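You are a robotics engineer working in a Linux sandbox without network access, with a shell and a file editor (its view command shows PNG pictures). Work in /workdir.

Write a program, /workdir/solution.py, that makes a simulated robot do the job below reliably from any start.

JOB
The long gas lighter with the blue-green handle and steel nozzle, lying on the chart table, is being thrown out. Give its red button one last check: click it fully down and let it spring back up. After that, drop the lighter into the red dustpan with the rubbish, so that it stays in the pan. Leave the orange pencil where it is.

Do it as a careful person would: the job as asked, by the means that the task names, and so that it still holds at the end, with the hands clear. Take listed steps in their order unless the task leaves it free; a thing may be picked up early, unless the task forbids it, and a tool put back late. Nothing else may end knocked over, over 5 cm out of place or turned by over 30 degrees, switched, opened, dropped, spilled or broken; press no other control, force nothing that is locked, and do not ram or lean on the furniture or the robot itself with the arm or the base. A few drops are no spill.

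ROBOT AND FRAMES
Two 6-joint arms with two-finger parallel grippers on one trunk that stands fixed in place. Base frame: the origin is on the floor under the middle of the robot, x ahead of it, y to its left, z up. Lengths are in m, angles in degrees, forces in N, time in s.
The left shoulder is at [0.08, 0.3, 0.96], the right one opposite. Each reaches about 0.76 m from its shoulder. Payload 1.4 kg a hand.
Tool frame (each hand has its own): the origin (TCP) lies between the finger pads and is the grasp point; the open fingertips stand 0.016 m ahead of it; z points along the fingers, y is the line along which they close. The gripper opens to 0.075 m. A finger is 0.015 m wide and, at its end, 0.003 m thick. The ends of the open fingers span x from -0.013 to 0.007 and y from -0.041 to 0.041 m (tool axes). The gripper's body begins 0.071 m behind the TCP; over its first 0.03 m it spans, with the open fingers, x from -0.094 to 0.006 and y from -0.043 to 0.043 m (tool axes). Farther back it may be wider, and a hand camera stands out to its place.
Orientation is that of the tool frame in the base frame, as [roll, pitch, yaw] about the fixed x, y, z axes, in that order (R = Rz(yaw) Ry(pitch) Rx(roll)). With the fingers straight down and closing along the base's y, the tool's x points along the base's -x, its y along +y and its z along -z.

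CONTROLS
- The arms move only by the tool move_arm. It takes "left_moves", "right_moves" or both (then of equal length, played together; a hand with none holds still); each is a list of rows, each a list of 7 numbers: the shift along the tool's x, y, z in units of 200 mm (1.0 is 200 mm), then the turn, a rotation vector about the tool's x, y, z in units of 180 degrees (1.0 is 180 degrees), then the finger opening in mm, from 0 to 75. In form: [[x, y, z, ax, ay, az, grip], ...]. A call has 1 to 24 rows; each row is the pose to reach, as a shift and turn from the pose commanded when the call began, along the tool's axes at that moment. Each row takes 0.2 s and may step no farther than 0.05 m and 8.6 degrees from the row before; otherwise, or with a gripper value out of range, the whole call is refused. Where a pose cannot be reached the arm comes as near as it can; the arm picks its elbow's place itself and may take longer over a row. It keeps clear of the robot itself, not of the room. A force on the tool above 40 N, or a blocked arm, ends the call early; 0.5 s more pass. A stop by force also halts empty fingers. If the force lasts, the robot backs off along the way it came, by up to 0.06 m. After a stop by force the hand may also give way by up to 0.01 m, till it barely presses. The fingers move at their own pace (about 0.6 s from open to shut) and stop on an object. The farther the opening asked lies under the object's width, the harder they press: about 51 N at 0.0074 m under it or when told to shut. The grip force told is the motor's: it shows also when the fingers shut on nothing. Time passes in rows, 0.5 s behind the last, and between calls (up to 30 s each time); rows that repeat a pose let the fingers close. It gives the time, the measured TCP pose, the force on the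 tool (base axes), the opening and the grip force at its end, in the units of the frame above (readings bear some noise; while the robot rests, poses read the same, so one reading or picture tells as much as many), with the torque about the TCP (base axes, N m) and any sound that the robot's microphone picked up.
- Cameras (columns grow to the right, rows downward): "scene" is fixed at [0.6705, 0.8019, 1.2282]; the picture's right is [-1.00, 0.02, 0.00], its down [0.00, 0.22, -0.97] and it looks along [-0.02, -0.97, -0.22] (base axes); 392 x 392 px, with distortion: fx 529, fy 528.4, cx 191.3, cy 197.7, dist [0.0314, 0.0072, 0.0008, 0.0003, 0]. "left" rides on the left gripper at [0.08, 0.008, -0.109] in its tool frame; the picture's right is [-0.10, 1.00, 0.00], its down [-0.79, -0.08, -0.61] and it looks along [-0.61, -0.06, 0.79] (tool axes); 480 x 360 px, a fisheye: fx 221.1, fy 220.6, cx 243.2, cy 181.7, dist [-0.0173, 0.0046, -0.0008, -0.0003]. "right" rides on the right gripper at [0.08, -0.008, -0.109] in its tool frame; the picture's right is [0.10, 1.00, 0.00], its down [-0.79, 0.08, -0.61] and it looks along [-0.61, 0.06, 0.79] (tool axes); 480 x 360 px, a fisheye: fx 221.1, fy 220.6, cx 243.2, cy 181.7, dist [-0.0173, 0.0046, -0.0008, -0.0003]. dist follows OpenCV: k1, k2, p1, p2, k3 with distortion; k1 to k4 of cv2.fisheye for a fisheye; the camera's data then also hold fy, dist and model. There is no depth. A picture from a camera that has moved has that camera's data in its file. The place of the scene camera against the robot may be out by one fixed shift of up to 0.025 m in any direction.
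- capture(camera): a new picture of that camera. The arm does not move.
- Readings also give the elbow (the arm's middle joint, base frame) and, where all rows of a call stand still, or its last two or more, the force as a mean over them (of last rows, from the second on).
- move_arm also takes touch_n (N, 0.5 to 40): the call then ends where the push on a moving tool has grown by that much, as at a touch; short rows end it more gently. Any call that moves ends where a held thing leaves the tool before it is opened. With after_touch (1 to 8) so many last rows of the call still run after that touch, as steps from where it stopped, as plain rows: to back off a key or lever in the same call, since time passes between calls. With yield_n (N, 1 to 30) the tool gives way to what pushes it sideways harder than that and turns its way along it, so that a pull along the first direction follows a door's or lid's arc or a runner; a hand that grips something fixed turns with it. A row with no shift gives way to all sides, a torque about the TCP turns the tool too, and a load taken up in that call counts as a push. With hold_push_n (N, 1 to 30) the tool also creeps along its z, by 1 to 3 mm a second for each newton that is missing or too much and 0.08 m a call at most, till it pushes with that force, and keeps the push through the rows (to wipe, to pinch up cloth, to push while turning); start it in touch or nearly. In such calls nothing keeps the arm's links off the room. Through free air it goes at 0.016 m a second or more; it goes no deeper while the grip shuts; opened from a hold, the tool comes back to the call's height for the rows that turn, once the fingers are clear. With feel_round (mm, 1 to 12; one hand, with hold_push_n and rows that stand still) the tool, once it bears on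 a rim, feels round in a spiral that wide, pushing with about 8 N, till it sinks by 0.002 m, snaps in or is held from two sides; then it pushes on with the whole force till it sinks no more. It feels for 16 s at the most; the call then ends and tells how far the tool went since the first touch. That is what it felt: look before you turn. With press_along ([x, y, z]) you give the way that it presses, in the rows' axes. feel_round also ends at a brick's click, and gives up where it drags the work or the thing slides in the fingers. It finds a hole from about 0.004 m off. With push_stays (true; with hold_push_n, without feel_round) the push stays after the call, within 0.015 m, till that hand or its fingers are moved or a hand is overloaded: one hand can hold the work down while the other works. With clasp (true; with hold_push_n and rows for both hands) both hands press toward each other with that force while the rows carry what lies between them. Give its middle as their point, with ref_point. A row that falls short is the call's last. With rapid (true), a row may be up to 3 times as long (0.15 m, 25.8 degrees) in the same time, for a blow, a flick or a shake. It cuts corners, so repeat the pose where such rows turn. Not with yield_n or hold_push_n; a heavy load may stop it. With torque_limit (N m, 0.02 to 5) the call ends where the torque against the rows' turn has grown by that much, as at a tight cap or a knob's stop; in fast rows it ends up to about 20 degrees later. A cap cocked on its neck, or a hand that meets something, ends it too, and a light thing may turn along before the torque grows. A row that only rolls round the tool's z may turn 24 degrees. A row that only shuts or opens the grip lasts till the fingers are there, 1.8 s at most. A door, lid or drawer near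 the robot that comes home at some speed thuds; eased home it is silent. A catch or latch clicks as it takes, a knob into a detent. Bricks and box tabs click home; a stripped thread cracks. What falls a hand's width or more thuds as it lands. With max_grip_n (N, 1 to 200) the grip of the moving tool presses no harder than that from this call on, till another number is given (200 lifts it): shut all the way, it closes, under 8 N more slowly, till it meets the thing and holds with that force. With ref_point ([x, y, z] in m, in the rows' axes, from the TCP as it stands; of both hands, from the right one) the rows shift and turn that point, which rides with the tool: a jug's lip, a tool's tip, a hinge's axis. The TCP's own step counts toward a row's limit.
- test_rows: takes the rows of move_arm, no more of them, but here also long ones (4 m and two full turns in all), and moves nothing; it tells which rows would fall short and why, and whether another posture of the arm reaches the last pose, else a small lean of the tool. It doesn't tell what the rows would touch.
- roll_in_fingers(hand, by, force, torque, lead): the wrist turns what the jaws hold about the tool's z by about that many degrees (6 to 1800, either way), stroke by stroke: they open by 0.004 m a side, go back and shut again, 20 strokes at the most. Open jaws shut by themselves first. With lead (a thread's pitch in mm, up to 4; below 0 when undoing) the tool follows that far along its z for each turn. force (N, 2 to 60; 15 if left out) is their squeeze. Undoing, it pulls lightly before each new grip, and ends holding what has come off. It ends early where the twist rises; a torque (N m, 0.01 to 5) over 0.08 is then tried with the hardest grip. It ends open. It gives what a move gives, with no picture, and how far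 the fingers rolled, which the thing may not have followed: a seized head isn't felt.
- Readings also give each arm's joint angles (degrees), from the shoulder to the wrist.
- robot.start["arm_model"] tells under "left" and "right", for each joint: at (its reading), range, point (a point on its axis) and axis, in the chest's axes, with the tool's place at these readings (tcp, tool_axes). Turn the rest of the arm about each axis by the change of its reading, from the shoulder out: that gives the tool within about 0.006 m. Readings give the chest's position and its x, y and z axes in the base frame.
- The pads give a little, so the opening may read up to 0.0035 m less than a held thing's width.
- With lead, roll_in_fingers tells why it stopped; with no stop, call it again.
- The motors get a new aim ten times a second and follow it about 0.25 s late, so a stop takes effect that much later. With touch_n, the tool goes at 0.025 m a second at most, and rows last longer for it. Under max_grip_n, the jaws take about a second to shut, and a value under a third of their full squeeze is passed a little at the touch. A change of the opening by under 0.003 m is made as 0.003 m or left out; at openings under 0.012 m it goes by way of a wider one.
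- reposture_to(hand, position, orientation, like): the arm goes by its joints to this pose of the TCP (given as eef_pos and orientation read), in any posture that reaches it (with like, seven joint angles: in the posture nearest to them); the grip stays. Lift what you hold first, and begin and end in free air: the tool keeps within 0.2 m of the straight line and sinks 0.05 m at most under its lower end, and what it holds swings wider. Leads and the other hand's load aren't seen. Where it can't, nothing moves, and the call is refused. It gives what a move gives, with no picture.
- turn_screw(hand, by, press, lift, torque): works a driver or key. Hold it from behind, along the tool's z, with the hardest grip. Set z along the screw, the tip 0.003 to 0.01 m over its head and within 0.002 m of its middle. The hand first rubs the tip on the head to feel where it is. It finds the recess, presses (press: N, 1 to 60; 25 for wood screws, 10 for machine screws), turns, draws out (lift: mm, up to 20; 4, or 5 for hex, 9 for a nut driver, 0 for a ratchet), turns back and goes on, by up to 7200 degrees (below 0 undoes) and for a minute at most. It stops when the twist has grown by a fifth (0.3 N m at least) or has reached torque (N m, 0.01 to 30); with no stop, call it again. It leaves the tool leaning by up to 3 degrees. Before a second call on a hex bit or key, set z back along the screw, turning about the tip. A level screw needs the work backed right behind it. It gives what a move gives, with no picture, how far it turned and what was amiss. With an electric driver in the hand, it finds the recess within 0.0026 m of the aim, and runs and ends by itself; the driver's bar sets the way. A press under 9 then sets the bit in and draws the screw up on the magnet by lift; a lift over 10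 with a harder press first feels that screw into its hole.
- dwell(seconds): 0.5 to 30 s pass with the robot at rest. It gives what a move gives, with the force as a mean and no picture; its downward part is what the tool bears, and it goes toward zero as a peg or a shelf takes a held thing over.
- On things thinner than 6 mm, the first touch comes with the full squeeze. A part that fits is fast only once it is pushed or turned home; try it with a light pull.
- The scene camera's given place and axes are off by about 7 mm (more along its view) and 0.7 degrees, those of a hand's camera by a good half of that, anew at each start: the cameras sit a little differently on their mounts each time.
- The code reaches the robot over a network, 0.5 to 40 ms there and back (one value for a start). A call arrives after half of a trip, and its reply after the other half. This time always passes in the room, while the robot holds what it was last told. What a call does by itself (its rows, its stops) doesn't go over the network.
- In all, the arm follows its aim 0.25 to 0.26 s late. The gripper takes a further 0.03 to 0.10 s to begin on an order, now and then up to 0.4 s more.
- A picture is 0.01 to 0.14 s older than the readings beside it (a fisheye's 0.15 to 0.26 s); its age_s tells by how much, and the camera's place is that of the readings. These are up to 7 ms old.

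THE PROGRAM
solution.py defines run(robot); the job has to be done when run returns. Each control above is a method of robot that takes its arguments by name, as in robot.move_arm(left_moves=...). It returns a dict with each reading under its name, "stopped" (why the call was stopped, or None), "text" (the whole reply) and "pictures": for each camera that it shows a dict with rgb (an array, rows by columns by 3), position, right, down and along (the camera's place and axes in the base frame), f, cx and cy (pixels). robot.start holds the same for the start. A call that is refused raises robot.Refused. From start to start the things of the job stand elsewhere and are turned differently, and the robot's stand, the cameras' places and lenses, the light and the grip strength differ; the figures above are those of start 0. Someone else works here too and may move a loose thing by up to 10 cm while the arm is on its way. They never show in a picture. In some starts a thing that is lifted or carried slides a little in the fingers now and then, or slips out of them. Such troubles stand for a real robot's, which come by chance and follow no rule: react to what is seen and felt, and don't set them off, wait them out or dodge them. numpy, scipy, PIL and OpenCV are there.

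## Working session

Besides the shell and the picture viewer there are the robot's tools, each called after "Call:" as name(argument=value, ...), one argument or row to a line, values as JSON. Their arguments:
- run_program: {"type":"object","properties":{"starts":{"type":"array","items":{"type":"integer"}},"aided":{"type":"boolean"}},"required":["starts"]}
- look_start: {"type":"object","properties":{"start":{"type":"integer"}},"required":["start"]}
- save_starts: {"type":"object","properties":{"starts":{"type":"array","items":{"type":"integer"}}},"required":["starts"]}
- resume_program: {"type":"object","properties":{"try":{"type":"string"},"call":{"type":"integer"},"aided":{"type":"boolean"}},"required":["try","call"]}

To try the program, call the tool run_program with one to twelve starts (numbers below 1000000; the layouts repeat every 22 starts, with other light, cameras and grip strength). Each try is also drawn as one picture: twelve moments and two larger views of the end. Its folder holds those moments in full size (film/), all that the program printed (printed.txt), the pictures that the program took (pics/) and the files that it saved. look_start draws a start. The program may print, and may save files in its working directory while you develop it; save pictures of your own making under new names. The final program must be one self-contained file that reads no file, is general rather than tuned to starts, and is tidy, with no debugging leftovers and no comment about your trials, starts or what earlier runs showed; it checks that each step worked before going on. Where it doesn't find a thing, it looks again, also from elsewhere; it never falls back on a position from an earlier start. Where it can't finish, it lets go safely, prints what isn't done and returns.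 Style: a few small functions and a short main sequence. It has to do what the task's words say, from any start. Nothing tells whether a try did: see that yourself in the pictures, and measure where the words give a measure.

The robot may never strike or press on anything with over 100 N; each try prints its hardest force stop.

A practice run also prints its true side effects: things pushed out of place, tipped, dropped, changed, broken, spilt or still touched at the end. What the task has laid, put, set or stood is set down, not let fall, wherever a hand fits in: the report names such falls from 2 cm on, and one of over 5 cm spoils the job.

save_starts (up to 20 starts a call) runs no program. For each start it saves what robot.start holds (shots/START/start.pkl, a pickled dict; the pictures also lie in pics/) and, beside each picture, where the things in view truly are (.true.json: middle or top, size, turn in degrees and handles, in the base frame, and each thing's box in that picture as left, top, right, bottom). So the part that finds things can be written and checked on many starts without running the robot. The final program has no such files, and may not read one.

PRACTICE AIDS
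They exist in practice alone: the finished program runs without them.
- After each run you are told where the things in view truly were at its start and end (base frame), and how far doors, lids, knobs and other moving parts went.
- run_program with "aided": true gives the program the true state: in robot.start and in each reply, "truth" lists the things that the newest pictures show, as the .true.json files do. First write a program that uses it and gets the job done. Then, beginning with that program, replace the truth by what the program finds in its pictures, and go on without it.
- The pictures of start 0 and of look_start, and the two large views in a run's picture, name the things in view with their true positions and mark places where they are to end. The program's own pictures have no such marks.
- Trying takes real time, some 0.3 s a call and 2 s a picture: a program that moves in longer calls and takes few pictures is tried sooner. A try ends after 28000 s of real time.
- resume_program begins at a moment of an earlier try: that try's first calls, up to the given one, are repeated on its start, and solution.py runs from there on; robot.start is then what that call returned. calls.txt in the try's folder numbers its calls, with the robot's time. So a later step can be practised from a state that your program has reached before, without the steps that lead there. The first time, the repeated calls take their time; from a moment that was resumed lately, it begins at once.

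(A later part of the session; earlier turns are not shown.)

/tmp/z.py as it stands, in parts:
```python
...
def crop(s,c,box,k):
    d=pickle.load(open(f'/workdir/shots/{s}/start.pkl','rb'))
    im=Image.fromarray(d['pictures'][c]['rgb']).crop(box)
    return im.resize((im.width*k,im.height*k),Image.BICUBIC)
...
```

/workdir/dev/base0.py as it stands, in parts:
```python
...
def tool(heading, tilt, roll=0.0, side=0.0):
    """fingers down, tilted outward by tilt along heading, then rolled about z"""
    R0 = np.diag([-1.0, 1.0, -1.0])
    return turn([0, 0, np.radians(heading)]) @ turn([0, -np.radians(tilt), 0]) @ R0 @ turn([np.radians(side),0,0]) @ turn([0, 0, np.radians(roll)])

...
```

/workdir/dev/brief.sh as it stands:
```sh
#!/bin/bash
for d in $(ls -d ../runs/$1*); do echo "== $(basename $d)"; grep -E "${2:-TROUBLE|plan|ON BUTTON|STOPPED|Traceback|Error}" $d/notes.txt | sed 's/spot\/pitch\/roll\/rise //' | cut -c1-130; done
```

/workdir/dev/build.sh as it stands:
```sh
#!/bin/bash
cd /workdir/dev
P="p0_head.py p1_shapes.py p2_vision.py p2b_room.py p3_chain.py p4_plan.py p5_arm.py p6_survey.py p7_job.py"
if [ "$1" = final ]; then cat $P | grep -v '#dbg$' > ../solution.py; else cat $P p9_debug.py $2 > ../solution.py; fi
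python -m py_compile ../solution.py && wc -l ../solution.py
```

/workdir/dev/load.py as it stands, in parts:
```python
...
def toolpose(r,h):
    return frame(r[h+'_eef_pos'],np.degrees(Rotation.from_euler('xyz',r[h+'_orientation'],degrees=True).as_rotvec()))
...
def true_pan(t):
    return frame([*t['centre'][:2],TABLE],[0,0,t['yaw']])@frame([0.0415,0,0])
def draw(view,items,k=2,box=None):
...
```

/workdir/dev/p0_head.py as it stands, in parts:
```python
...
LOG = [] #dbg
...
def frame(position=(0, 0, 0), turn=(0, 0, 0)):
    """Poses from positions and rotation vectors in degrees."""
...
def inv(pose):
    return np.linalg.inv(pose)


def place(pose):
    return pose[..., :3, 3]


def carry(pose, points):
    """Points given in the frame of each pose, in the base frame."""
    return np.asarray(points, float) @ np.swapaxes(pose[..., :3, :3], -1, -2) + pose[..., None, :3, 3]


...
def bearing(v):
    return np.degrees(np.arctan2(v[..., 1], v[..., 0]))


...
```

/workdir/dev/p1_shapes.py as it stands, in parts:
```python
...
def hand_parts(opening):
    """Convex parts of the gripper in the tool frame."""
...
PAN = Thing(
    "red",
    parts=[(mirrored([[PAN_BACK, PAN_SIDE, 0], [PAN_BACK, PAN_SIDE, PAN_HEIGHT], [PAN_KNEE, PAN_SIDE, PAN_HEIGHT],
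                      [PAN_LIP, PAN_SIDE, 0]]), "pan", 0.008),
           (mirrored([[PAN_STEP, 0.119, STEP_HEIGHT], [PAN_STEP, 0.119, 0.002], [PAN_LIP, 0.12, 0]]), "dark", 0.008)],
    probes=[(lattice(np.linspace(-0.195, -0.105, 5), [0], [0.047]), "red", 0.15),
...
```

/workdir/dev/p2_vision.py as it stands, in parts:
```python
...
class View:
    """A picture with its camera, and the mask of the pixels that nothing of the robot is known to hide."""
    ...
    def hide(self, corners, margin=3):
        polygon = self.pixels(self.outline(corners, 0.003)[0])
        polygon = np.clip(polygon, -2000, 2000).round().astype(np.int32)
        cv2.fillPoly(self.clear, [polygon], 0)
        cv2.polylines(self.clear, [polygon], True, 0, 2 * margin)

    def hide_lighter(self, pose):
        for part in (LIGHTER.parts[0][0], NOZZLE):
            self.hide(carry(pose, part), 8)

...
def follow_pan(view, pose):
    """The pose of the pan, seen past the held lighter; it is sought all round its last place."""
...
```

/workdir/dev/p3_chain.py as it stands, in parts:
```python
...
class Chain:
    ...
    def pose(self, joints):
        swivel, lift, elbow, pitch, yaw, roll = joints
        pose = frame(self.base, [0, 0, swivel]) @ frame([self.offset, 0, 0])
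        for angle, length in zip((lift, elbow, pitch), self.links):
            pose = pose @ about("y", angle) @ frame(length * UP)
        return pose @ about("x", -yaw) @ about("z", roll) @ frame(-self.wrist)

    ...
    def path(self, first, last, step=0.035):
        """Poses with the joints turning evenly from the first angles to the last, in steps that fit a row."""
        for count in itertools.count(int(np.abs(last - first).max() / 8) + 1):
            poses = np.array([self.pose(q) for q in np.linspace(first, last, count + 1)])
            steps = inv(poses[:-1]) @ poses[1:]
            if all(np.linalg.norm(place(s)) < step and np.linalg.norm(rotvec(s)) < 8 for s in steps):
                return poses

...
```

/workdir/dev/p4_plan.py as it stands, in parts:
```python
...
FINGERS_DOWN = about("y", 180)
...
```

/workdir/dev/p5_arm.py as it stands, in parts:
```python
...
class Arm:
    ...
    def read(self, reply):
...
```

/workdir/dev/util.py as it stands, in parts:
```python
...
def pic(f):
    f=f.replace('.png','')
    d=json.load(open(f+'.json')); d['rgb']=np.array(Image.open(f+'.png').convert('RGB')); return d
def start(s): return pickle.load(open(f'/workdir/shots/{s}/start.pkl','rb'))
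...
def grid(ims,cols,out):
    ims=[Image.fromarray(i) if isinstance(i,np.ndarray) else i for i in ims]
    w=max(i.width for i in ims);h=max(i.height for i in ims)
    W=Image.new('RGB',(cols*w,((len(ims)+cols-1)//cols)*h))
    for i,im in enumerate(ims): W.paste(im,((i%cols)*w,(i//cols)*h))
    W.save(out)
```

Call:
run_program(
  starts=[308,309,310,311,312,313,314,315,316,317,318],
)

```text
start 308: the program ran to its end; ended at 92 s after 78 calls; force stops 0; side effects: none; picture: runs/025_start308/film.png
truly, at the start (base frame, m): lighter button middle [0.492, 0.131, 0.909], slid to -0.0 (shut 0.0, open 0.003); long gas lighter middle [0.497, 0.099, 0.892], turned -83.0 degrees; dustpan middle [0.743, 0.034, 0.912], turned 171.0 degrees; pilot book door latch middle [0.455, -0.158, 0.84], turned to 0.0 degrees (shut 0.0, open 90.0); chart pencil middle [0.7, 0.319, 0.884], turned -90.0 degrees; portable radio middle [0.7, -0.3, 1.015], turned -90.0 degrees; top navigation drawer middle [0.631, 0.11, 0.724], slid to 0.0 (shut 0.0, open 0.336); pilot book door middle [0.471, -0.239, 0.476], turned to 0.0 degrees (shut 0.0, open 105.0); harbour chart middle [0.65, 0.64, 0.88], its own corners [[0.489, 0.842, 0.88], [0.511, 0.422, 0.88], [0.811, 0.438, 0.881], [0.789, 0.858, 0.88]], 100% lying open; top chart drawer middle [0.628, 0.63, 0.743], slid to 0.0 (shut 0.0, open 0.336)
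truly, at the end (base frame, m): lighter button middle [0.702, 0.055, 0.913], slid to -0.0 (shut 0.0, open 0.003); long gas lighter middle [0.676, 0.034, 0.896], turned -141.0 degrees; dustpan middle [0.743, 0.034, 0.912], turned 171.0 degrees; pilot book door latch middle [0.455, -0.158, 0.84], turned to 0.0 degrees (shut 0.0, open 90.0); portable radio middle [0.7, -0.3, 1.015], turned -90.0 degrees
truly, parts that move: lighter button slides from 0 (shut) to 3 (open) mm: -0 at the start, -0 to 3 on the way, -0 at the end; pilot book door latch turns from 0 (shut) to 90 (open) degrees: 0 at the start, 0 to 0 on the way, 0 at the end; top navigation drawer slides from 0 (shut) to 336 (open) mm: 0 at the start, 0 to 0 on the way, 0 at the end; pilot book door turns from 0 (shut) to 105 (open) degrees: 0 at the start, 0 to 0 on the way, 0 at the end; top chart drawer slides from 0 (shut) to 336 (open) mm: 0 at the start, 0 to 0 on the way, 0 at the end; plotter clear button slides from 0 (shut) to 3 (open) mm: -0 at the start, -0 to -0 on the way, -0 at the end; plotter mark button slides from 0 (shut) to 3 (open) mm: -0 at the start, -0 to -0 on the way, -0 at the end; plotter power button slides from 0 (shut) to 3 (open) mm: -0 at the start, -0 to -0 on the way, -0 at the end

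start 309: the program ran to its end; ended at 73 s after 62 calls; force stops 0; side effects: none; picture: runs/025_start309/film.png
truly, at the start (base frame, m): lighter button middle [0.436, 0.175, 0.909], slid to -0.0 (shut 0.0, open 0.003); long gas lighter middle [0.436, 0.142, 0.892], turned -90.0 degrees; dustpan middle [0.691, -0.036, 0.912], turned 162.0 degrees; pilot book door latch middle [0.405, -0.158, 0.84], turned to 0.0 degrees (shut 0.0, open 90.0); chart pencil middle [0.616, 0.28, 0.884], turned -90.0 degrees; portable radio middle [0.65, -0.3, 1.015], turned -90.0 degrees; top navigation drawer middle [0.581, 0.11, 0.724], slid to 0.0 (shut 0.0, open 0.336); pilot book door middle [0.421, -0.239, 0.476], turned to 0.0 degrees (shut 0.0, open 105.0)
truly, at the end (base frame, m): lighter button middle [0.661, -0.006, 0.913], slid to -0.0 (shut 0.0, open 0.003); long gas lighter middle [0.633, -0.022, 0.896], turned -150.0 degrees; dustpan middle [0.691, -0.036, 0.912], turned 162.0 degrees; pilot book door latch middle [0.405, -0.158, 0.84], turned to 0.0 degrees (shut 0.0, open 90.0); portable radio middle [0.65, -0.3, 1.015], turned -90.0 degrees; chart pencil middle [0.616, 0.28, 0.884], turned -90.0 degrees
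truly, parts that move: lighter button slides from 0 (shut) to 3 (open) mm: -0 at the start, -0 to 3 on the way, -0 at the end; pilot book door latch turns from 0 (shut) to 90 (open) degrees: 0 at the start, 0 to 0 on the way, 0 at the end; top navigation drawer slides from 0 (shut) to 336 (open) mm: 0 at the start, 0 to 0 on the way, 0 at the end; pilot book door turns from 0 (shut) to 105 (open) degrees: 0 at the start, 0 to 0 on the way, 0 at the end; plotter mark button slides from 0 (shut) to 3 (open) mm: -0 at the start, -0 to -0 on the way, -0 at the end; plotter clear button slides from 0 (shut) to 3 (open) mm: -0 at the start, -0 to -0 on the way, -0 at the end; plotter power button slides from 0 (shut) to 3 (open) mm: -0 at the start, -0 to -0 on the way, -0 at the end; third navigation drawer slides from 0 (shut) to 336 (open) mm: 0 at the start, 0 to 0 on the way, 0 at the end

start 310: the program ran to its end; ended at 140 s after 97 calls; force stops 0; side effects: none; picture: runs/025_start310/film.png
truly, at the start (base frame, m): lighter button middle [0.465, 0.147, 0.909], slid to -0.0 (shut 0.0, open 0.003); long gas lighter middle [0.46, 0.179, 0.892], turned 99.0 degrees; dustpan middle [0.71, -0.128, 0.912], turned 88.0 degrees; pilot book door latch middle [0.405, -0.208, 0.84], turned to 0.0 degrees (shut 0.0, open 90.0); portable radio middle [0.65, -0.35, 1.015], turned -90.0 degrees; top navigation drawer middle [0.581, 0.06, 0.724], slid to 0.0 (shut 0.0, open 0.336); chart pencil middle [0.71, 0.23, 0.884], turned -90.0 degrees; harbour chart middle [0.6, 0.59, 0.88], its own corners [[0.439, 0.792, 0.88], [0.461, 0.372, 0.88], [0.761, 0.388, 0.881], [0.739, 0.808, 0.88]], 100% lying open; top chart drawer middle [0.578, 0.58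, 0.743], slid to 0.0 (shut 0.0, open 0.336); pilot book door middle [0.421, -0.289, 0.476], turned to 0.0 degrees (shut 0.0, open 105.0)
truly, at the end (base frame, m): lighter button middle [0.697, -0.057, 0.913], slid to -0.0 (shut 0.0, open 0.003); long gas lighter middle [0.723, -0.037, 0.896], turned 38.0 degrees; dustpan middle [0.71, -0.128, 0.912], turned 88.0 degrees; pilot book door latch middle [0.405, -0.208, 0.84], turned to 0.0 degrees (shut 0.0, open 90.0); portable radio middle [0.65, -0.35, 1.015], turned -90.0 degrees; harbour chart middle [0.6, 0.59, 0.88], its own corners [[0.439, 0.792, 0.88], [0.461, 0.372, 0.88], [0.761, 0.388, 0.881], [0.739, 0.808, 0.88]], 100% lying open
truly, parts that move: lighter button slides from 0 (shut) to 3 (open) mm: -0 at the start, -0 to 3 on the way, -0 at the end; pilot book door latch turns from 0 (shut) to 90 (open) degrees: 0 at the start, 0 to 0 on the way, 0 at the end; top navigation drawer slides from 0 (shut) to 336 (open) mm: 0 at the start, 0 to 0 on the way, 0 at the end; top chart drawer slides from 0 (shut) to 336 (open) mm: 0 at the start, 0 to 0 on the way, 0 at the end; pilot book door turns from 0 (shut) to 105 (open) degrees: 0 at the start, 0 to 0 on the way, 0 at the end; plotter mark button slides from 0 (shut) to 3 (open) mm: -0 at the start, -0 to -0 on the way, -0 at the end; plotter power button slides from 0 (shut) to 3 (open) mm: -0 at the start, -0 to -0 on the way, -0 at the end; plotter clear button slides from 0 (shut) to 3 (open) mm: -0 at the start, -0 to -0 on the way, -0 at the end

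start 311: the program ran to its end; ended at 116 s after 89 calls; force stops 0; side effects: none; picture: runs/025_start311/film.png
truly, at the start (base frame, m): lighter button middle [0.598, -0.224, 0.909], slid to -0.0 (shut 0.0, open 0.003); long gas lighter middle [0.611, -0.253, 0.892], turned -66.0 degrees; dustpan middle [0.566, -0.569, 0.912], turned -135.0 degrees; pilot book door latch middle [0.21, -0.434, 0.84], turned to 0.0 degrees (shut 0.0, open 90.0); top navigation drawer middle [0.524, -0.368, 0.724], slid to 0.0 (shut 0.0, open 0.336); third navigation drawer middle [0.524, -0.368, 0.543], slid to 0.0 (shut 0.0, open 0.336)
truly, at the end (base frame, m): long gas lighter middle [0.507, -0.627, 0.896], turned -90.0 degrees; dustpan middle [0.566, -0.569, 0.912], turned -135.0 degrees; pilot book door latch middle [0.21, -0.434, 0.84], turned to 0.0 degrees (shut 0.0, open 90.0); portable radio middle [0.283, -0.707, 1.015], turned -135.0 degrees; echo sounder switch middle [0.46, -0.721, 1.199], turned to -24.0 degrees (shut -24.0, open 24.0); plotter clear button middle [0.66, -0.532, 1.15], slid to -0.0 (shut 0.0, open 0.003); anchor watch knob middle [0.58, -0.606, 1.28], turned to 0.0 degrees (shut 0.0, open 150.0); plotter mark button middle [0.713, -0.479, 1.15], slid to -0.0 (shut 0.0, open 0.003); shoal depth knob middle [0.384, -0.802, 1.195], turned to 0.0 degrees (shut 0.0, open 150.0)
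truly, parts that move: lighter button slides from 0 (shut) to 3 (open) mm: -0 at the start, -0 to 3 on the way, -0 at the end; pilot book door latch turns from 0 (shut) to 90 (open) degrees: 0 at the start, 0 to 0 on the way, 0 at the end; top navigation drawer slides from 0 (shut) to 336 (open) mm: 0 at the start, 0 to 0 on the way, 0 at the end; third navigation drawer slides from 0 (shut) to 336 (open) mm: 0 at the start, 0 to 0 on the way, 0 at the end; plotter clear button slides from 0 (shut) to 3 (open) mm: -0 at the start, -0 to -0 on the way, -0 at the end; plotter mark button slides from 0 (shut) to 3 (open) mm: -0 at the start, -0 to -0 on the way, -0 at the end; anchor watch knob turns from 0 (shut) to 150 (open) degrees: 0 at the start, 0 to 0 on the way, 0 at the end; plotter power button slides from 0 (shut) to 3 (open) mm: -0 at the start, -0 to -0 on the way, -0 at the end

start 312: the program ran to its end; ended at 212 s after 151 calls; force stops 0; side effects: none; picture: runs/025_start312/film.png
truly, at the start (base frame, m): lighter button middle [0.57, 0.207, 0.909], slid to -0.0 (shut 0.0, open 0.003); long gas lighter middle [0.564, 0.239, 0.892], turned 101.0 degrees; dustpan middle [0.657, -0.092, 0.912], turned -90.0 degrees; pilot book door latch middle [0.455, -0.208, 0.84], turned to 0.0 degrees (shut 0.0, open 90.0); portable radio middle [0.7, -0.35, 1.015], turned -90.0 degrees; chart pencil middle [0.7, 0.19, 0.884], turned -90.0 degrees; top navigation drawer middle [0.631, 0.06, 0.724], slid to 0.0 (shut 0.0, open 0.336); harbour chart middle [0.65, 0.59, 0.88], its own corners [[0.489, 0.792, 0.88], [0.511, 0.372, 0.88], [0.811, 0.388, 0.881], [0.789, 0.808, 0.88]], 100% lying open; top chart drawer middle [0.628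, 0.58, 0.743], slid to 0.0 (shut 0.0, open 0.336); pilot book door middle [0.471, -0.289, 0.476], turned to 0.0 degrees (shut 0.0, open 105.0)
truly, at the end (base frame, m): lighter button middle [0.624, -0.152, 0.898], slid to -0.0 (shut 0.0, open 0.003); long gas lighter middle [0.66, -0.161, 0.898], turned -42.0 degrees; dustpan middle [0.657, -0.092, 0.912], turned -90.0 degrees; pilot book door latch middle [0.455, -0.208, 0.84], turned to 0.0 degrees (shut 0.0, open 90.0); portable radio middle [0.7, -0.35, 1.015], turned -90.0 degrees
truly, parts that move: lighter button slides from 0 (shut) to 3 (open) mm: -0 at the start, -0 to 3 on the way, -0 at the end; pilot book door latch turns from 0 (shut) to 90 (open) degrees: 0 at the start, 0 to 0 on the way, 0 at the end; top navigation drawer slides from 0 (shut) to 336 (open) mm: 0 at the start, 0 to 0 on the way, 0 at the end; top chart drawer slides from 0 (shut) to 336 (open) mm: 0 at the start, 0 to 0 on the way, 0 at the end; pilot book door turns from 0 (shut) to 105 (open) degrees: 0 at the start, 0 to 0 on the way, 0 at the end; plotter power button slides from 0 (shut) to 3 (open) mm: -0 at the start, -0 to -0 on the way, -0 at the end; plotter mark button slides from 0 (shut) to 3 (open) mm: -0 at the start, -0 to -0 on the way, -0 at the end; plotter clear button slides from 0 (shut) to 3 (open) mm: -0 at the start, -0 to -0 on the way, -0 at the end

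start 313: the program ran to its end; ended at 110 s after 71 calls; force stops 0; side effects: none; picture: runs/025_start313/film.png
truly, at the start (base frame, m): long gas lighter middle [0.343, 0.589, 0.892], turned -123.0 degrees; dustpan middle [0.576, 0.488, 0.912], turned 62.0 degrees; top navigation drawer middle [0.404, 0.488, 0.724], slid to 0.0 (shut 0.0, open 0.336); harbour chart middle [0.042, 0.877, 0.88], its own corners [[-0.214, 0.906, 0.88], [0.098, 0.625, 0.88], [0.299, 0.848, 0.881], [-0.013, 1.129, 0.88]], 100% lying open; chart pencil middle [0.446, 0.771, 0.884], turned -45.0 degrees; plotter power button middle [0.462, 0.73, 1.15], slid to -0.0 (shut 0.0, open 0.003); plotter mark button middle [0.515, 0.677, 1.15], slid to -0.0 (shut 0.0, open 0.003)
truly, at the end (base frame, m): lighter button middle [0.587, 0.557, 0.913], slid to -0.0 (shut 0.0, open 0.003); long gas lighter middle [0.605, 0.53, 0.896], turned -57.0 degrees; dustpan middle [0.576, 0.488, 0.912], turned 62.0 degrees; plotter clear button middle [0.568, 0.624, 1.15], slid to -0.0 (shut 0.0, open 0.003); plotter mark button middle [0.515, 0.677, 1.15], slid to -0.0 (shut 0.0, open 0.003); plotter power button middle [0.462, 0.73, 1.15], slid to -0.0 (shut 0.0, open 0.003); anchor watch knob middle [0.641, 0.545, 1.28], turned to 0.0 degrees (shut 0.0, open 150.0)
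truly, parts that move: top navigation drawer slides from 0 (shut) to 336 (open) mm: 0 at the start, 0 to 0 on the way, 0 at the end; plotter power button slides from 0 (shut) to 3 (open) mm: -0 at the start, -0 to -0 on the way, -0 at the end; plotter mark button slides from 0 (shut) to 3 (open) mm: -0 at the start, -0 to -0 on the way, -0 at the end; plotter clear button slides from 0 (shut) to 3 (open) mm: -0 at the start, -0 to -0 on the way, -0 at the end; anchor watch knob turns from 0 (shut) to 150 (open) degrees: 0 at the start, 0 to 0 on the way, 0 at the end; echo sounder switch turns from -24 (shut) to 24 (open) degrees: -24 at the start, -24 to -24 on the way, -24 at the end; pilot book door latch turns from 0 (shut) to 90 (open) degrees: 0 at the start, 0 to 0 on the way, 0 at the end; lighter button slides from 0 (shut) to 3 (open) mm: -0 at the start, -0 to 3 on the way, -0 at the end

start 314: the program ran to its end; ended at 97 s after 72 calls; force stops 0; side effects: none; picture: runs/025_start314/film.png
truly, at the start (base frame, m): lighter button middle [0.446, 0.097, 0.909], slid to -0.0 (shut 0.0, open 0.003); long gas lighter middle [0.444, 0.065, 0.892], turned -93.0 degrees; dustpan middle [0.705, -0.064, 0.912], turned -94.0 degrees; pilot book door latch middle [0.405, -0.208, 0.84], turned to 0.0 degrees (shut 0.0, open 90.0); portable radio middle [0.65, -0.35, 1.015], turned -90.0 degrees; top navigation drawer middle [0.581, 0.06, 0.724], slid to 0.0 (shut 0.0, open 0.336); chart pencil middle [0.706, 0.23, 0.884], turned -90.0 degrees; harbour chart middle [0.6, 0.59, 0.88], its own corners [[0.439, 0.792, 0.88], [0.461, 0.372, 0.88], [0.761, 0.388, 0.881], [0.739, 0.808, 0.88]], 100% lying open; top chart drawer middle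 [0.578, 0.58, 0.743], slid to 0.0 (shut 0.0, open 0.336); pilot book door middle [0.421, -0.289, 0.476], turned to 0.0 degrees (shut 0.0, open 105.0)
truly, at the end (base frame, m): lighter button middle [0.715, -0.141, 0.913], slid to -0.0 (shut 0.0, open 0.003); long gas lighter middle [0.689, -0.16, 0.896], turned -143.0 degrees; dustpan middle [0.705, -0.064, 0.912], turned -94.0 degrees; pilot book door latch middle [0.405, -0.208, 0.84], turned to 0.0 degrees (shut 0.0, open 90.0); portable radio middle [0.65, -0.35, 1.015], turned -90.0 degrees
truly, parts that move: lighter button slides from 0 (shut) to 3 (open) mm: -0 at the start, -0 to 3 on the way, -0 at the end; pilot book door latch turns from 0 (shut) to 90 (open) degrees: 0 at the start, 0 to 0 on the way, 0 at the end; top navigation drawer slides from 0 (shut) to 336 (open) mm: 0 at the start, 0 to 0 on the way, 0 at the end; top chart drawer slides from 0 (shut) to 336 (open) mm: 0 at the start, 0 to 0 on the way, 0 at the end; pilot book door turns from 0 (shut) to 105 (open) degrees: 0 at the start, 0 to 0 on the way, 0 at the end; plotter mark button slides from 0 (shut) to 3 (open) mm: -0 at the start, -0 to -0 on the way, -0 at the end; plotter power button slides from 0 (shut) to 3 (open) mm: -0 at the start, -0 to -0 on the way, -0 at the end; plotter clear button slides from 0 (shut) to 3 (open) mm: -0 at the start, -0 to -0 on the way, -0 at the end

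start 315: the program ran to its end; ended at 118 s after 94 calls; force stops 0; side effects: none; picture: runs/025_start315/film.png
truly, at the start (base frame, m): lighter button middle [0.405, -0.006, 0.909], slid to -0.0 (shut 0.0, open 0.003); long gas lighter middle [0.397, -0.037, 0.892], turned -105.0 degrees; dustpan middle [0.649, -0.102, 0.912], turned -90.0 degrees; pilot book door latch middle [0.355, -0.258, 0.84], turned to 0.0 degrees (shut 0.0, open 90.0); portable radio middle [0.6, -0.4, 1.015], turned -90.0 degrees; harbour chart middle [0.55, 0.54, 0.88], its own corners [[0.389, 0.742, 0.88], [0.411, 0.322, 0.88], [0.711, 0.338, 0.881], [0.689, 0.758, 0.88]], 100% lying open; top chart drawer middle [0.528, 0.53, 0.743], slid to 0.0 (shut 0.0, open 0.336); top navigation drawer middle [0.531, 0.01, 0.724], slid to 0.0 (shut 0.0, open 0.336); chart pencil middle [0.692, 0.18, 0.884], turned -90.0 degrees; pilot book door middle [0.371, -0.339, 0.476], turned to 0.0 degrees (shut 0.0, open 105.0); fourth chart drawer middle [0.528, 0.53, 0.597], slid to -0.0 (shut 0.0, open 0.336)
truly, at the end (base frame, m): lighter button middle [0.643, -0.153, 0.913], slid to -0.0 (shut 0.0, open 0.003); long gas lighter middle [0.667, -0.175, 0.896], turned -41.0 degrees; dustpan middle [0.649, -0.102, 0.912], turned -90.0 degrees; pilot book door latch middle [0.355, -0.258, 0.84], turned to 0.0 degrees (shut 0.0, open 90.0); portable radio middle [0.6, -0.4, 1.015], turned -90.0 degrees; harbour chart middle [0.55, 0.54, 0.88], its own corners [[0.389, 0.742, 0.88], [0.411, 0.322, 0.88], [0.711, 0.338, 0.881], [0.689, 0.758, 0.88]], 100% lying open; shoal depth knob middle [0.739, -0.395, 1.195], turned to 0.0 degrees (shut 0.0, open 150.0)
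truly, parts that move: lighter button slides from 0 (shut) to 3 (open) mm: -0 at the start, -0 to 3 on the way, -0 at the end; pilot book door latch turns from 0 (shut) to 90 (open) degrees: 0 at the start, 0 to 0 on the way, 0 at the end; top chart drawer slides from 0 (shut) to 336 (open) mm: 0 at the start, 0 to 0 on the way, 0 at the end; top navigation drawer slides from 0 (shut) to 336 (open) mm: 0 at the start, 0 to 0 on the way, 0 at the end; pilot book door turns from 0 (shut) to 105 (open) degrees: 0 at the start, 0 to 0 on the way, 0 at the end; fourth chart drawer slides from 0 (shut) to 336 (open) mm: -0 at the start, -0 to -0 on the way, -0 at the end; plotter mark button slides from 0 (shut) to 3 (open) mm: -0 at the start, -0 to -0 on the way, -0 at the end; plotter power button slides from 0 (shut) to 3 (open) mm: -0 at the start, -0 to -0 on the way, -0 at the end

start 316: the program ran to its end; ended at 634 s after 374 calls; force stops 0; side effects: none; picture: runs/025_start316/film.png
truly, at the start (base frame, m): long gas lighter middle [0.544, 0.278, 0.892], turned 169.0 degrees; dustpan middle [0.676, -0.059, 0.912], turned -31.0 degrees; pilot book door latch middle [0.455, -0.208, 0.84], turned to 0.0 degrees (shut 0.0, open 90.0); portable radio middle [0.7, -0.35, 1.015], turned -90.0 degrees; top navigation drawer middle [0.631, 0.06, 0.724], slid to 0.0 (shut 0.0, open 0.336); harbour chart middle [0.65, 0.59, 0.88], its own corners [[0.489, 0.792, 0.88], [0.511, 0.372, 0.88], [0.811, 0.388, 0.881], [0.789, 0.808, 0.88]], 100% lying open; top chart drawer middle [0.628, 0.58, 0.743], slid to 0.0 (shut 0.0, open 0.336); chart pencil middle [0.799, 0.23, 0.884], turned -90.0 degrees; pilot book door middle [0.471, -0.289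, 0.476], turned to 0.0 degrees (shut 0.0, open 105.0)
truly, at the end (base frame, m): lighter button middle [0.758, -0.075, 0.913], slid to -0.0 (shut 0.0, open 0.003); long gas lighter middle [0.776, -0.102, 0.896], turned -57.0 degrees; dustpan middle [0.676, -0.059, 0.912], turned -31.0 degrees; pilot book door latch middle [0.455, -0.208, 0.84], turned to 0.0 degrees (shut 0.0, open 90.0); portable radio middle [0.7, -0.35, 1.015], turned -90.0 degrees
truly, parts that move: pilot book door latch turns from 0 (shut) to 90 (open) degrees: 0 at the start, 0 to 0 on the way, 0 at the end; top navigation drawer slides from 0 (shut) to 336 (open) mm: 0 at the start, 0 to 0 on the way, 0 at the end; top chart drawer slides from 0 (shut) to 336 (open) mm: 0 at the start, 0 to 0 on the way, 0 at the end; pilot book door turns from 0 (shut) to 105 (open) degrees: 0 at the start, 0 to 0 on the way, 0 at the end; lighter button slides from 0 (shut) to 3 (open) mm: -0 at the start, -0 to 3 on the way, -0 at the end; plotter power button slides from 0 (shut) to 3 (open) mm: -0 at the start, -0 to -0 on the way, -0 at the end; plotter mark button slides from 0 (shut) to 3 (open) mm: -0 at the start, -0 to -0 on the way, -0 at the end; plotter clear button slides from 0 (shut) to 3 (open) mm: -0 at the start, -0 to -0 on the way, -0 at the end
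Not done: drop the lighter into the dustpan. Reason: no hand can bring the lighter to the pan.

start 317: the program ran to its end; ended at 134 s after 97 calls; force stops 0; side effects: none; picture: runs/025_start317/film.png
truly, at the start (base frame, m): lighter button middle [0.504, 0.138, 0.909], slid to -0.0 (shut 0.0, open 0.003); long gas lighter middle [0.499, 0.17, 0.892], turned 99.0 degrees; dustpan middle [0.699, -0.187, 0.912], turned -173.0 degrees; pilot book door latch middle [0.405, -0.258, 0.84], turned to 0.0 degrees (shut 0.0, open 90.0); portable radio middle [0.65, -0.4, 1.015], turned -90.0 degrees; harbour chart middle [0.6, 0.54, 0.88], its own corners [[0.439, 0.742, 0.88], [0.461, 0.322, 0.88], [0.761, 0.338, 0.881], [0.739, 0.758, 0.88]], 100% lying open; top chart drawer middle [0.578, 0.53, 0.743], slid to 0.0 (shut 0.0, open 0.336); chart pencil middle [0.65, 0.115, 0.884], turned -90.0 degrees; pilot book door middle [0.421, -0.339, 0.476], turned to 0.0 degrees (shut 0.0, open 105.0); top navigation drawer middle [0.581, 0.01, 0.724], slid to 0.0 (shut 0.0, open 0.336)
truly, at the end (base frame, m): lighter button middle [0.635, -0.197, 0.913], slid to -0.0 (shut 0.0, open 0.003); long gas lighter middle [0.612, -0.22, 0.896], turned -133.0 degrees; dustpan middle [0.699, -0.187, 0.912], turned -173.0 degrees; pilot book door latch middle [0.405, -0.258, 0.84], turned to 0.0 degrees (shut 0.0, open 90.0); portable radio middle [0.65, -0.4, 1.015], turned -90.0 degrees; harbour chart middle [0.6, 0.54, 0.88], its own corners [[0.439, 0.742, 0.88], [0.461, 0.322, 0.88], [0.761, 0.338, 0.881], [0.739, 0.758, 0.88]], 100% lying open
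truly, parts that move: lighter button slides from 0 (shut) to 3 (open) mm: -0 at the start, -0 to 3 on the way, -0 at the end; pilot book door latch turns from 0 (shut) to 90 (open) degrees: 0 at the start, 0 to 0 on the way, 0 at the end; top chart drawer slides from 0 (shut) to 336 (open) mm: 0 at the start, 0 to 0 on the way, 0 at the end; pilot book door turns from 0 (shut) to 105 (open) degrees: 0 at the start, 0 to 0 on the way, 0 at the end; top navigation drawer slides from 0 (shut) to 336 (open) mm: 0 at the start, 0 to 0 on the way, 0 at the end; plotter mark button slides from 0 (shut) to 3 (open) mm: -0 at the start, -0 to -0 on the way, -0 at the end; plotter power button slides from 0 (shut) to 3 (open) mm: -0 at the start, -0 to -0 on the way, -0 at the end; echo sounder switch turns from -24 (shut) to 24 (open) degrees: -24 at the start, -24 to -24 on the way, -24 at the end

start 318: the program ran to its end; ended at 99 s after 76 calls; force stops 0; side effects: none; picture: runs/025_start318/film.png
truly, at the start (base frame, m): lighter button middle [0.602, 0.284, 0.909], slid to -0.0 (shut 0.0, open 0.003); long gas lighter middle [0.575, 0.267, 0.892], turned -148.0 degrees; dustpan middle [0.644, -0.04, 0.912], turned 90.0 degrees; pilot book door latch middle [0.405, -0.158, 0.84], turned to 0.0 degrees (shut 0.0, open 90.0); portable radio middle [0.65, -0.3, 1.015], turned -90.0 degrees; top navigation drawer middle [0.581, 0.11, 0.724], slid to 0.0 (shut 0.0, open 0.336); pilot book door middle [0.421, -0.239, 0.476], turned to 0.0 degrees (shut 0.0, open 105.0); harbour chart middle [0.6, 0.64, 0.88], its own corners [[0.439, 0.842, 0.88], [0.461, 0.422, 0.88], [0.761, 0.438, 0.881], [0.739, 0.858, 0.88]], 100% lying open; top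 chart drawer middle [0.578, 0.63, 0.743], slid to 0.0 (shut 0.0, open 0.336)
truly, at the end (base frame, m): lighter button middle [0.665, 0.025, 0.913], slid to -0.0 (shut 0.0, open 0.003); long gas lighter middle [0.642, 0.048, 0.896], turned 135.0 degrees; dustpan middle [0.644, -0.04, 0.912], turned 90.0 degrees; pilot book door latch middle [0.405, -0.158, 0.84], turned to 0.0 degrees (shut 0.0, open 90.0); portable radio middle [0.65, -0.3, 1.015], turned -90.0 degrees
truly, parts that move: lighter button slides from 0 (shut) to 3 (open) mm: -0 at the start, -0 to 3 on the way, -0 at the end; pilot book door latch turns from 0 (shut) to 90 (open) degrees: 0 at the start, 0 to 0 on the way, 0 at the end; top navigation drawer slides from 0 (shut) to 336 (open) mm: 0 at the start, 0 to 0 on the way, 0 at the end; pilot book door turns from 0 (shut) to 105 (open) degrees: 0 at the start, 0 to 0 on the way, 0 at the end; top chart drawer slides from 0 (shut) to 336 (open) mm: 0 at the start, 0 to 0 on the way, 0 at the end; plotter power button slides from 0 (shut) to 3 (open) mm: -0 at the start, -0 to -0 on the way, -0 at the end; plotter mark button slides from 0 (shut) to 3 (open) mm: -0 at the start, -0 to -0 on the way, -0 at the end; plotter clear button slides from 0 (shut) to 3 (open) mm: -0 at the start, -0 to -0 on the way, -0 at the end
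```

```bash
cd /workdir/dev; cat > t52.py <<'E'
exec(open('load.py').read())
d=f'/workdir/runs/{sys.argv[1]}/'
caps=[l.split()[1] for l in open(d+'calls.txt') if 'capture' in l]
fs=[f for f in sorted(glob.glob(d+'pics/*.png')) if not os.path.basename(f).startswith('000')]
ims=[]
for t,f in list(zip(caps,fs))[int(sys.argv[2]):int(sys.argv[3])]:
    im=Image.open(f).convert('RGB').crop((60,0,420,270)).resize((200,150)); ImageDraw.Draw(im).text((3,3),t+' '+os.path.basename(f)[:5],fill=(255,255,0)); ims.append(im)
grid(ims,7,'/tmp/a.png'); print(len(fs))
E
python t52.py 025_start316 5 54
```

```text
92
```

View /tmp/a.png

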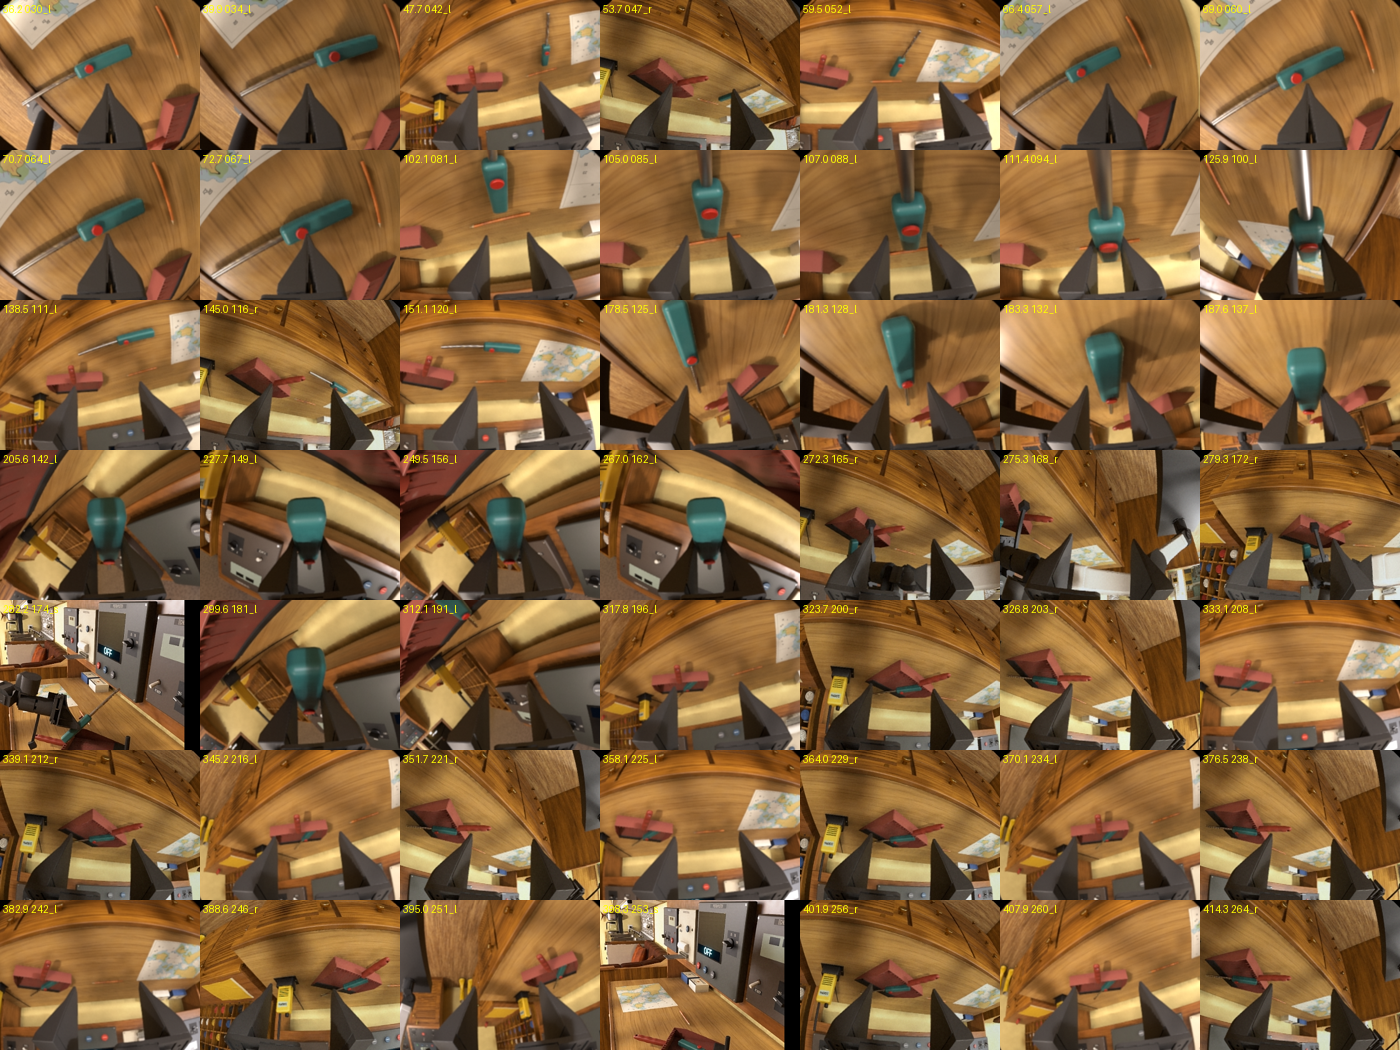

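```bash
cd /workdir/dev; cp ../solution.py /workdir/dev/final_v2.py; ./build.sh
```

```text
1303 ../solution.py
```

Call:
run_program(
  starts=[316],
  aided=true,
)

```text
start 316: the program ran to its end; ended at 236 s after 127 calls; force stops 0; side effects: none; picture: runs/026_start316/film.png
truly, at the start (base frame, m): long gas lighter middle [0.544, 0.278, 0.892], turned 169.0 degrees; dustpan middle [0.676, -0.059, 0.912], turned -31.0 degrees; pilot book door latch middle [0.455, -0.208, 0.84], turned to 0.0 degrees (shut 0.0, open 90.0); portable radio middle [0.7, -0.35, 1.015], turned -90.0 degrees; top navigation drawer middle [0.631, 0.06, 0.724], slid to 0.0 (shut 0.0, open 0.336); harbour chart middle [0.65, 0.59, 0.88], its own corners [[0.489, 0.792, 0.88], [0.511, 0.372, 0.88], [0.811, 0.388, 0.881], [0.789, 0.808, 0.88]], 100% lying open; top chart drawer middle [0.628, 0.58, 0.743], slid to 0.0 (shut 0.0, open 0.336); chart pencil middle [0.799, 0.23, 0.884], turned -90.0 degrees; pilot book door middle [0.471, -0.289, 0.476], turned to 0.0 degrees (shut 0.0, open 105.0)
truly, at the end (base frame, m): lighter button middle [0.722, -0.082, 0.913], slid to -0.0 (shut 0.0, open 0.003); long gas lighter middle [0.723, -0.115, 0.896], turned -88.0 degrees; dustpan middle [0.676, -0.059, 0.912], turned -31.0 degrees; pilot book door latch middle [0.455, -0.208, 0.84], turned to 0.0 degrees (shut 0.0, open 90.0); portable radio middle [0.7, -0.35, 1.015], turned -90.0 degrees
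truly, parts that move: pilot book door latch turns from 0 (shut) to 90 (open) degrees: 0 at the start, 0 to 0 on the way, 0 at the end; top navigation drawer slides from 0 (shut) to 336 (open) mm: 0 at the start, 0 to 0 on the way, 0 at the end; top chart drawer slides from 0 (shut) to 336 (open) mm: 0 at the start, 0 to 0 on the way, 0 at the end; pilot book door turns from 0 (shut) to 105 (open) degrees: 0 at the start, 0 to 0 on the way, 0 at the end; lighter button slides from 0 (shut) to 3 (open) mm: -0 at the start, -0 to 3 on the way, -0 at the end; plotter power button slides from 0 (shut) to 3 (open) mm: -0 at the start, -0 to -0 on the way, -0 at the end; plotter mark button slides from 0 (shut) to 3 (open) mm: -0 at the start, -0 to -0 on the way, -0 at the end; plotter clear button slides from 0 (shut) to 3 (open) mm: -0 at the start, -0 to -0 on the way, -0 at the end
cpu 94
```

```bash
cd /workdir/dev; ./brief.sh 026 'TROUBLE|plan|STOPPED|Traceback|Error|^hold|^pan|^room' | cut -c1-125 | head -50; echo; grep -h "^pan " ../runs/0{13,18,19,20,21,23,24}*/notes.txt | awk '{print $3}' | sort -n | tr '\n' ' '
```

```text
== 026_start316
room 0.57 455.00 4.00 radio 2.00 [ 731.7 -357.9  880. ]
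room 0.60 475.00 4.00 radio 2.00 [ 779.2 -319.6  880. ]
room 0.54 455.00 4.00 radio 2.00 [ 732.  -361.1  880. ]
room 0.56 465.00 4.00 radio 2.00 [ 752.5 -367.3  880. ]
PRESS plan left 1.33 tilt 8.48 yaw 75.63
CARRY plan left True 23.64 0.93 (22.10 0.00 -20.00 6.00) tilts 27.00 33.15 x 8.18 roll 0.00
hold 27.30 [ 8.6 -0.   8.9] [ 41.6   0.  175.1]
CARRY plan left True 23.03 0 (22.50 0.00 20.00 7.00) tilts 26.75 32.95 x 8.60 roll -0.00
hold 27.30 [ 9.4 -0.   9.4] [ 41.    0.  175.3]
room 0.54 455.00 4.00 radio 2.00 [ 742.5 -368.3  880. ]
room 0.68 475.00 4.00 radio 2.00 [ 778.9 -314.9  880. ]
room 0.59 465.00 4.00 radio 2.00 [ 762.6 -369.1  880. ]
CARRY plan left False 18.06 2.11 (2.70 -30.00 40.00 62.00) tilts 36.58 75.95 x 0.89 roll 7.00
hold 27.30 [-1.3  0.   9.1] [  0.  -35.4   0. ]
CARRY plan left False 16.61 0 (2.70 -30.00 40.00 62.00) tilts 35.37 75.43 x -1.35 roll -0.00
hold 27.30 [-0.6  0.   8.4] [  0.  -35.5   0. ]
pan 0.91 0.70 [-15.1 -13.3   0.4] [-3.3  2.1 -2.9]
CARRY plan left False 14.14 0 (2.00 -30.00 30.00 61.00) tilts 35.51 71.33 x -0.58 roll -0.00
hold 27.30 [-1.3  0.   8.8] [  0.  -34.9   0. ]
pan 0.92 0.55 [ 0.5 -4.6 -1.7] [-3.7  2.1 -1. ]
room 0.67 455.00 4.00 radio 2.00 [ 741.7 -357.4  880. ]
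room 0.62 460.00 6.00 radio 2.00 [ 757.3 -317.4  880. ]

0.21 0.26 0.30 0.30 0.31 0.32 0.33 0.33 0.33 0.33 0.35 0.35 0.36 0.36 0.38 0.40 0.40 0.40 0.40 0.41 0.42 0.43 0.46 0.47 0.51 0.52 0.53 0.54 0.55 0.55 0.57 0.58 0.58 0.59 0.60 0.60 0.61 0.61 0.62 0.63 0.63 0.64 0.65 0.65 0.66 0.66 0.68 0.68 0.69 0.70 0.71 0.71 0.74 0.76 0.78 0.78 
```

```bash
cd /workdir/dev; cat > t53.py <<'E'
exec(open('load.py').read())
d='/workdir/runs/025_start316/pics/'
tp=true_pan(dict(centre=[0.676,-0.059],yaw=-31)); ims=[]
s0=start(0); mount=inv(toolpose(s0,'left'))@View(s0['pictures']['left']).pose
for n in (142,149,156,162,181):
    v=View(pic(d+f'{n}_left.png')); tool=v.pose@inv(mount)
    for part in hand_parts(0.027): v.hide(carry(tool,part))
    L=tool@inv(frame([0,0,0.009],[0,-35.4,0])@FINGERS_DOWN); v.hide_lighter(L); LOG.clear()
    try: p=follow_pan(v,tp)
    except Trouble: p=tp
    l=inv(tp)@L
    print(n,[e[1] for e in LOG if e[0]=='note'],'tilt',round(np.degrees(np.arccos(-tool[2,2]))),'lighter in pan',(1000*place(l)).round(),round(bearing(l[:3,0])),'pitch',round(np.degrees(np.arcsin(l[2,0]))))
    ims.append(draw(v,[(PAN,p)],k=1))
grid([ims[0],ims[1],ims[4]],3,'/tmp/a.png')
E
python t53.py
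```

```text
142 ['pan 0.91 0.65 [-4.6  0.1  2.3] [-3.8  2.1 -2.1]'] tilt 81 lighter in pan [-19.  75. 161.] -49 pitch 33
149 ['pan 0.92 0.44 [ -3.2 -33.1  -5.2] [-3.   1.9  2.7]'] tilt 76 lighter in pan [-27. -52. 148.] 43 pitch 33
156 ['pan 0.97 0.49 [-3.6  4.5 -2.4] [-4.2  2.4 -2.8]'] tilt 76 lighter in pan [-20.   4. 141.] -42 pitch 34
162 ['pan 0.89 0.47 [  2.1 -24.6  -8.1] [-2.7  1.7  4.3]'] tilt 75 lighter in pan [-27. -50. 143.] 43 pitch 33
181 ['pan 0.90 0.62 [-5.5  5.8  0.8] [-4.1  2.2 -2.1]'] tilt 77 lighter in pan [-23.  62. 144.] -42 pitch 34
```

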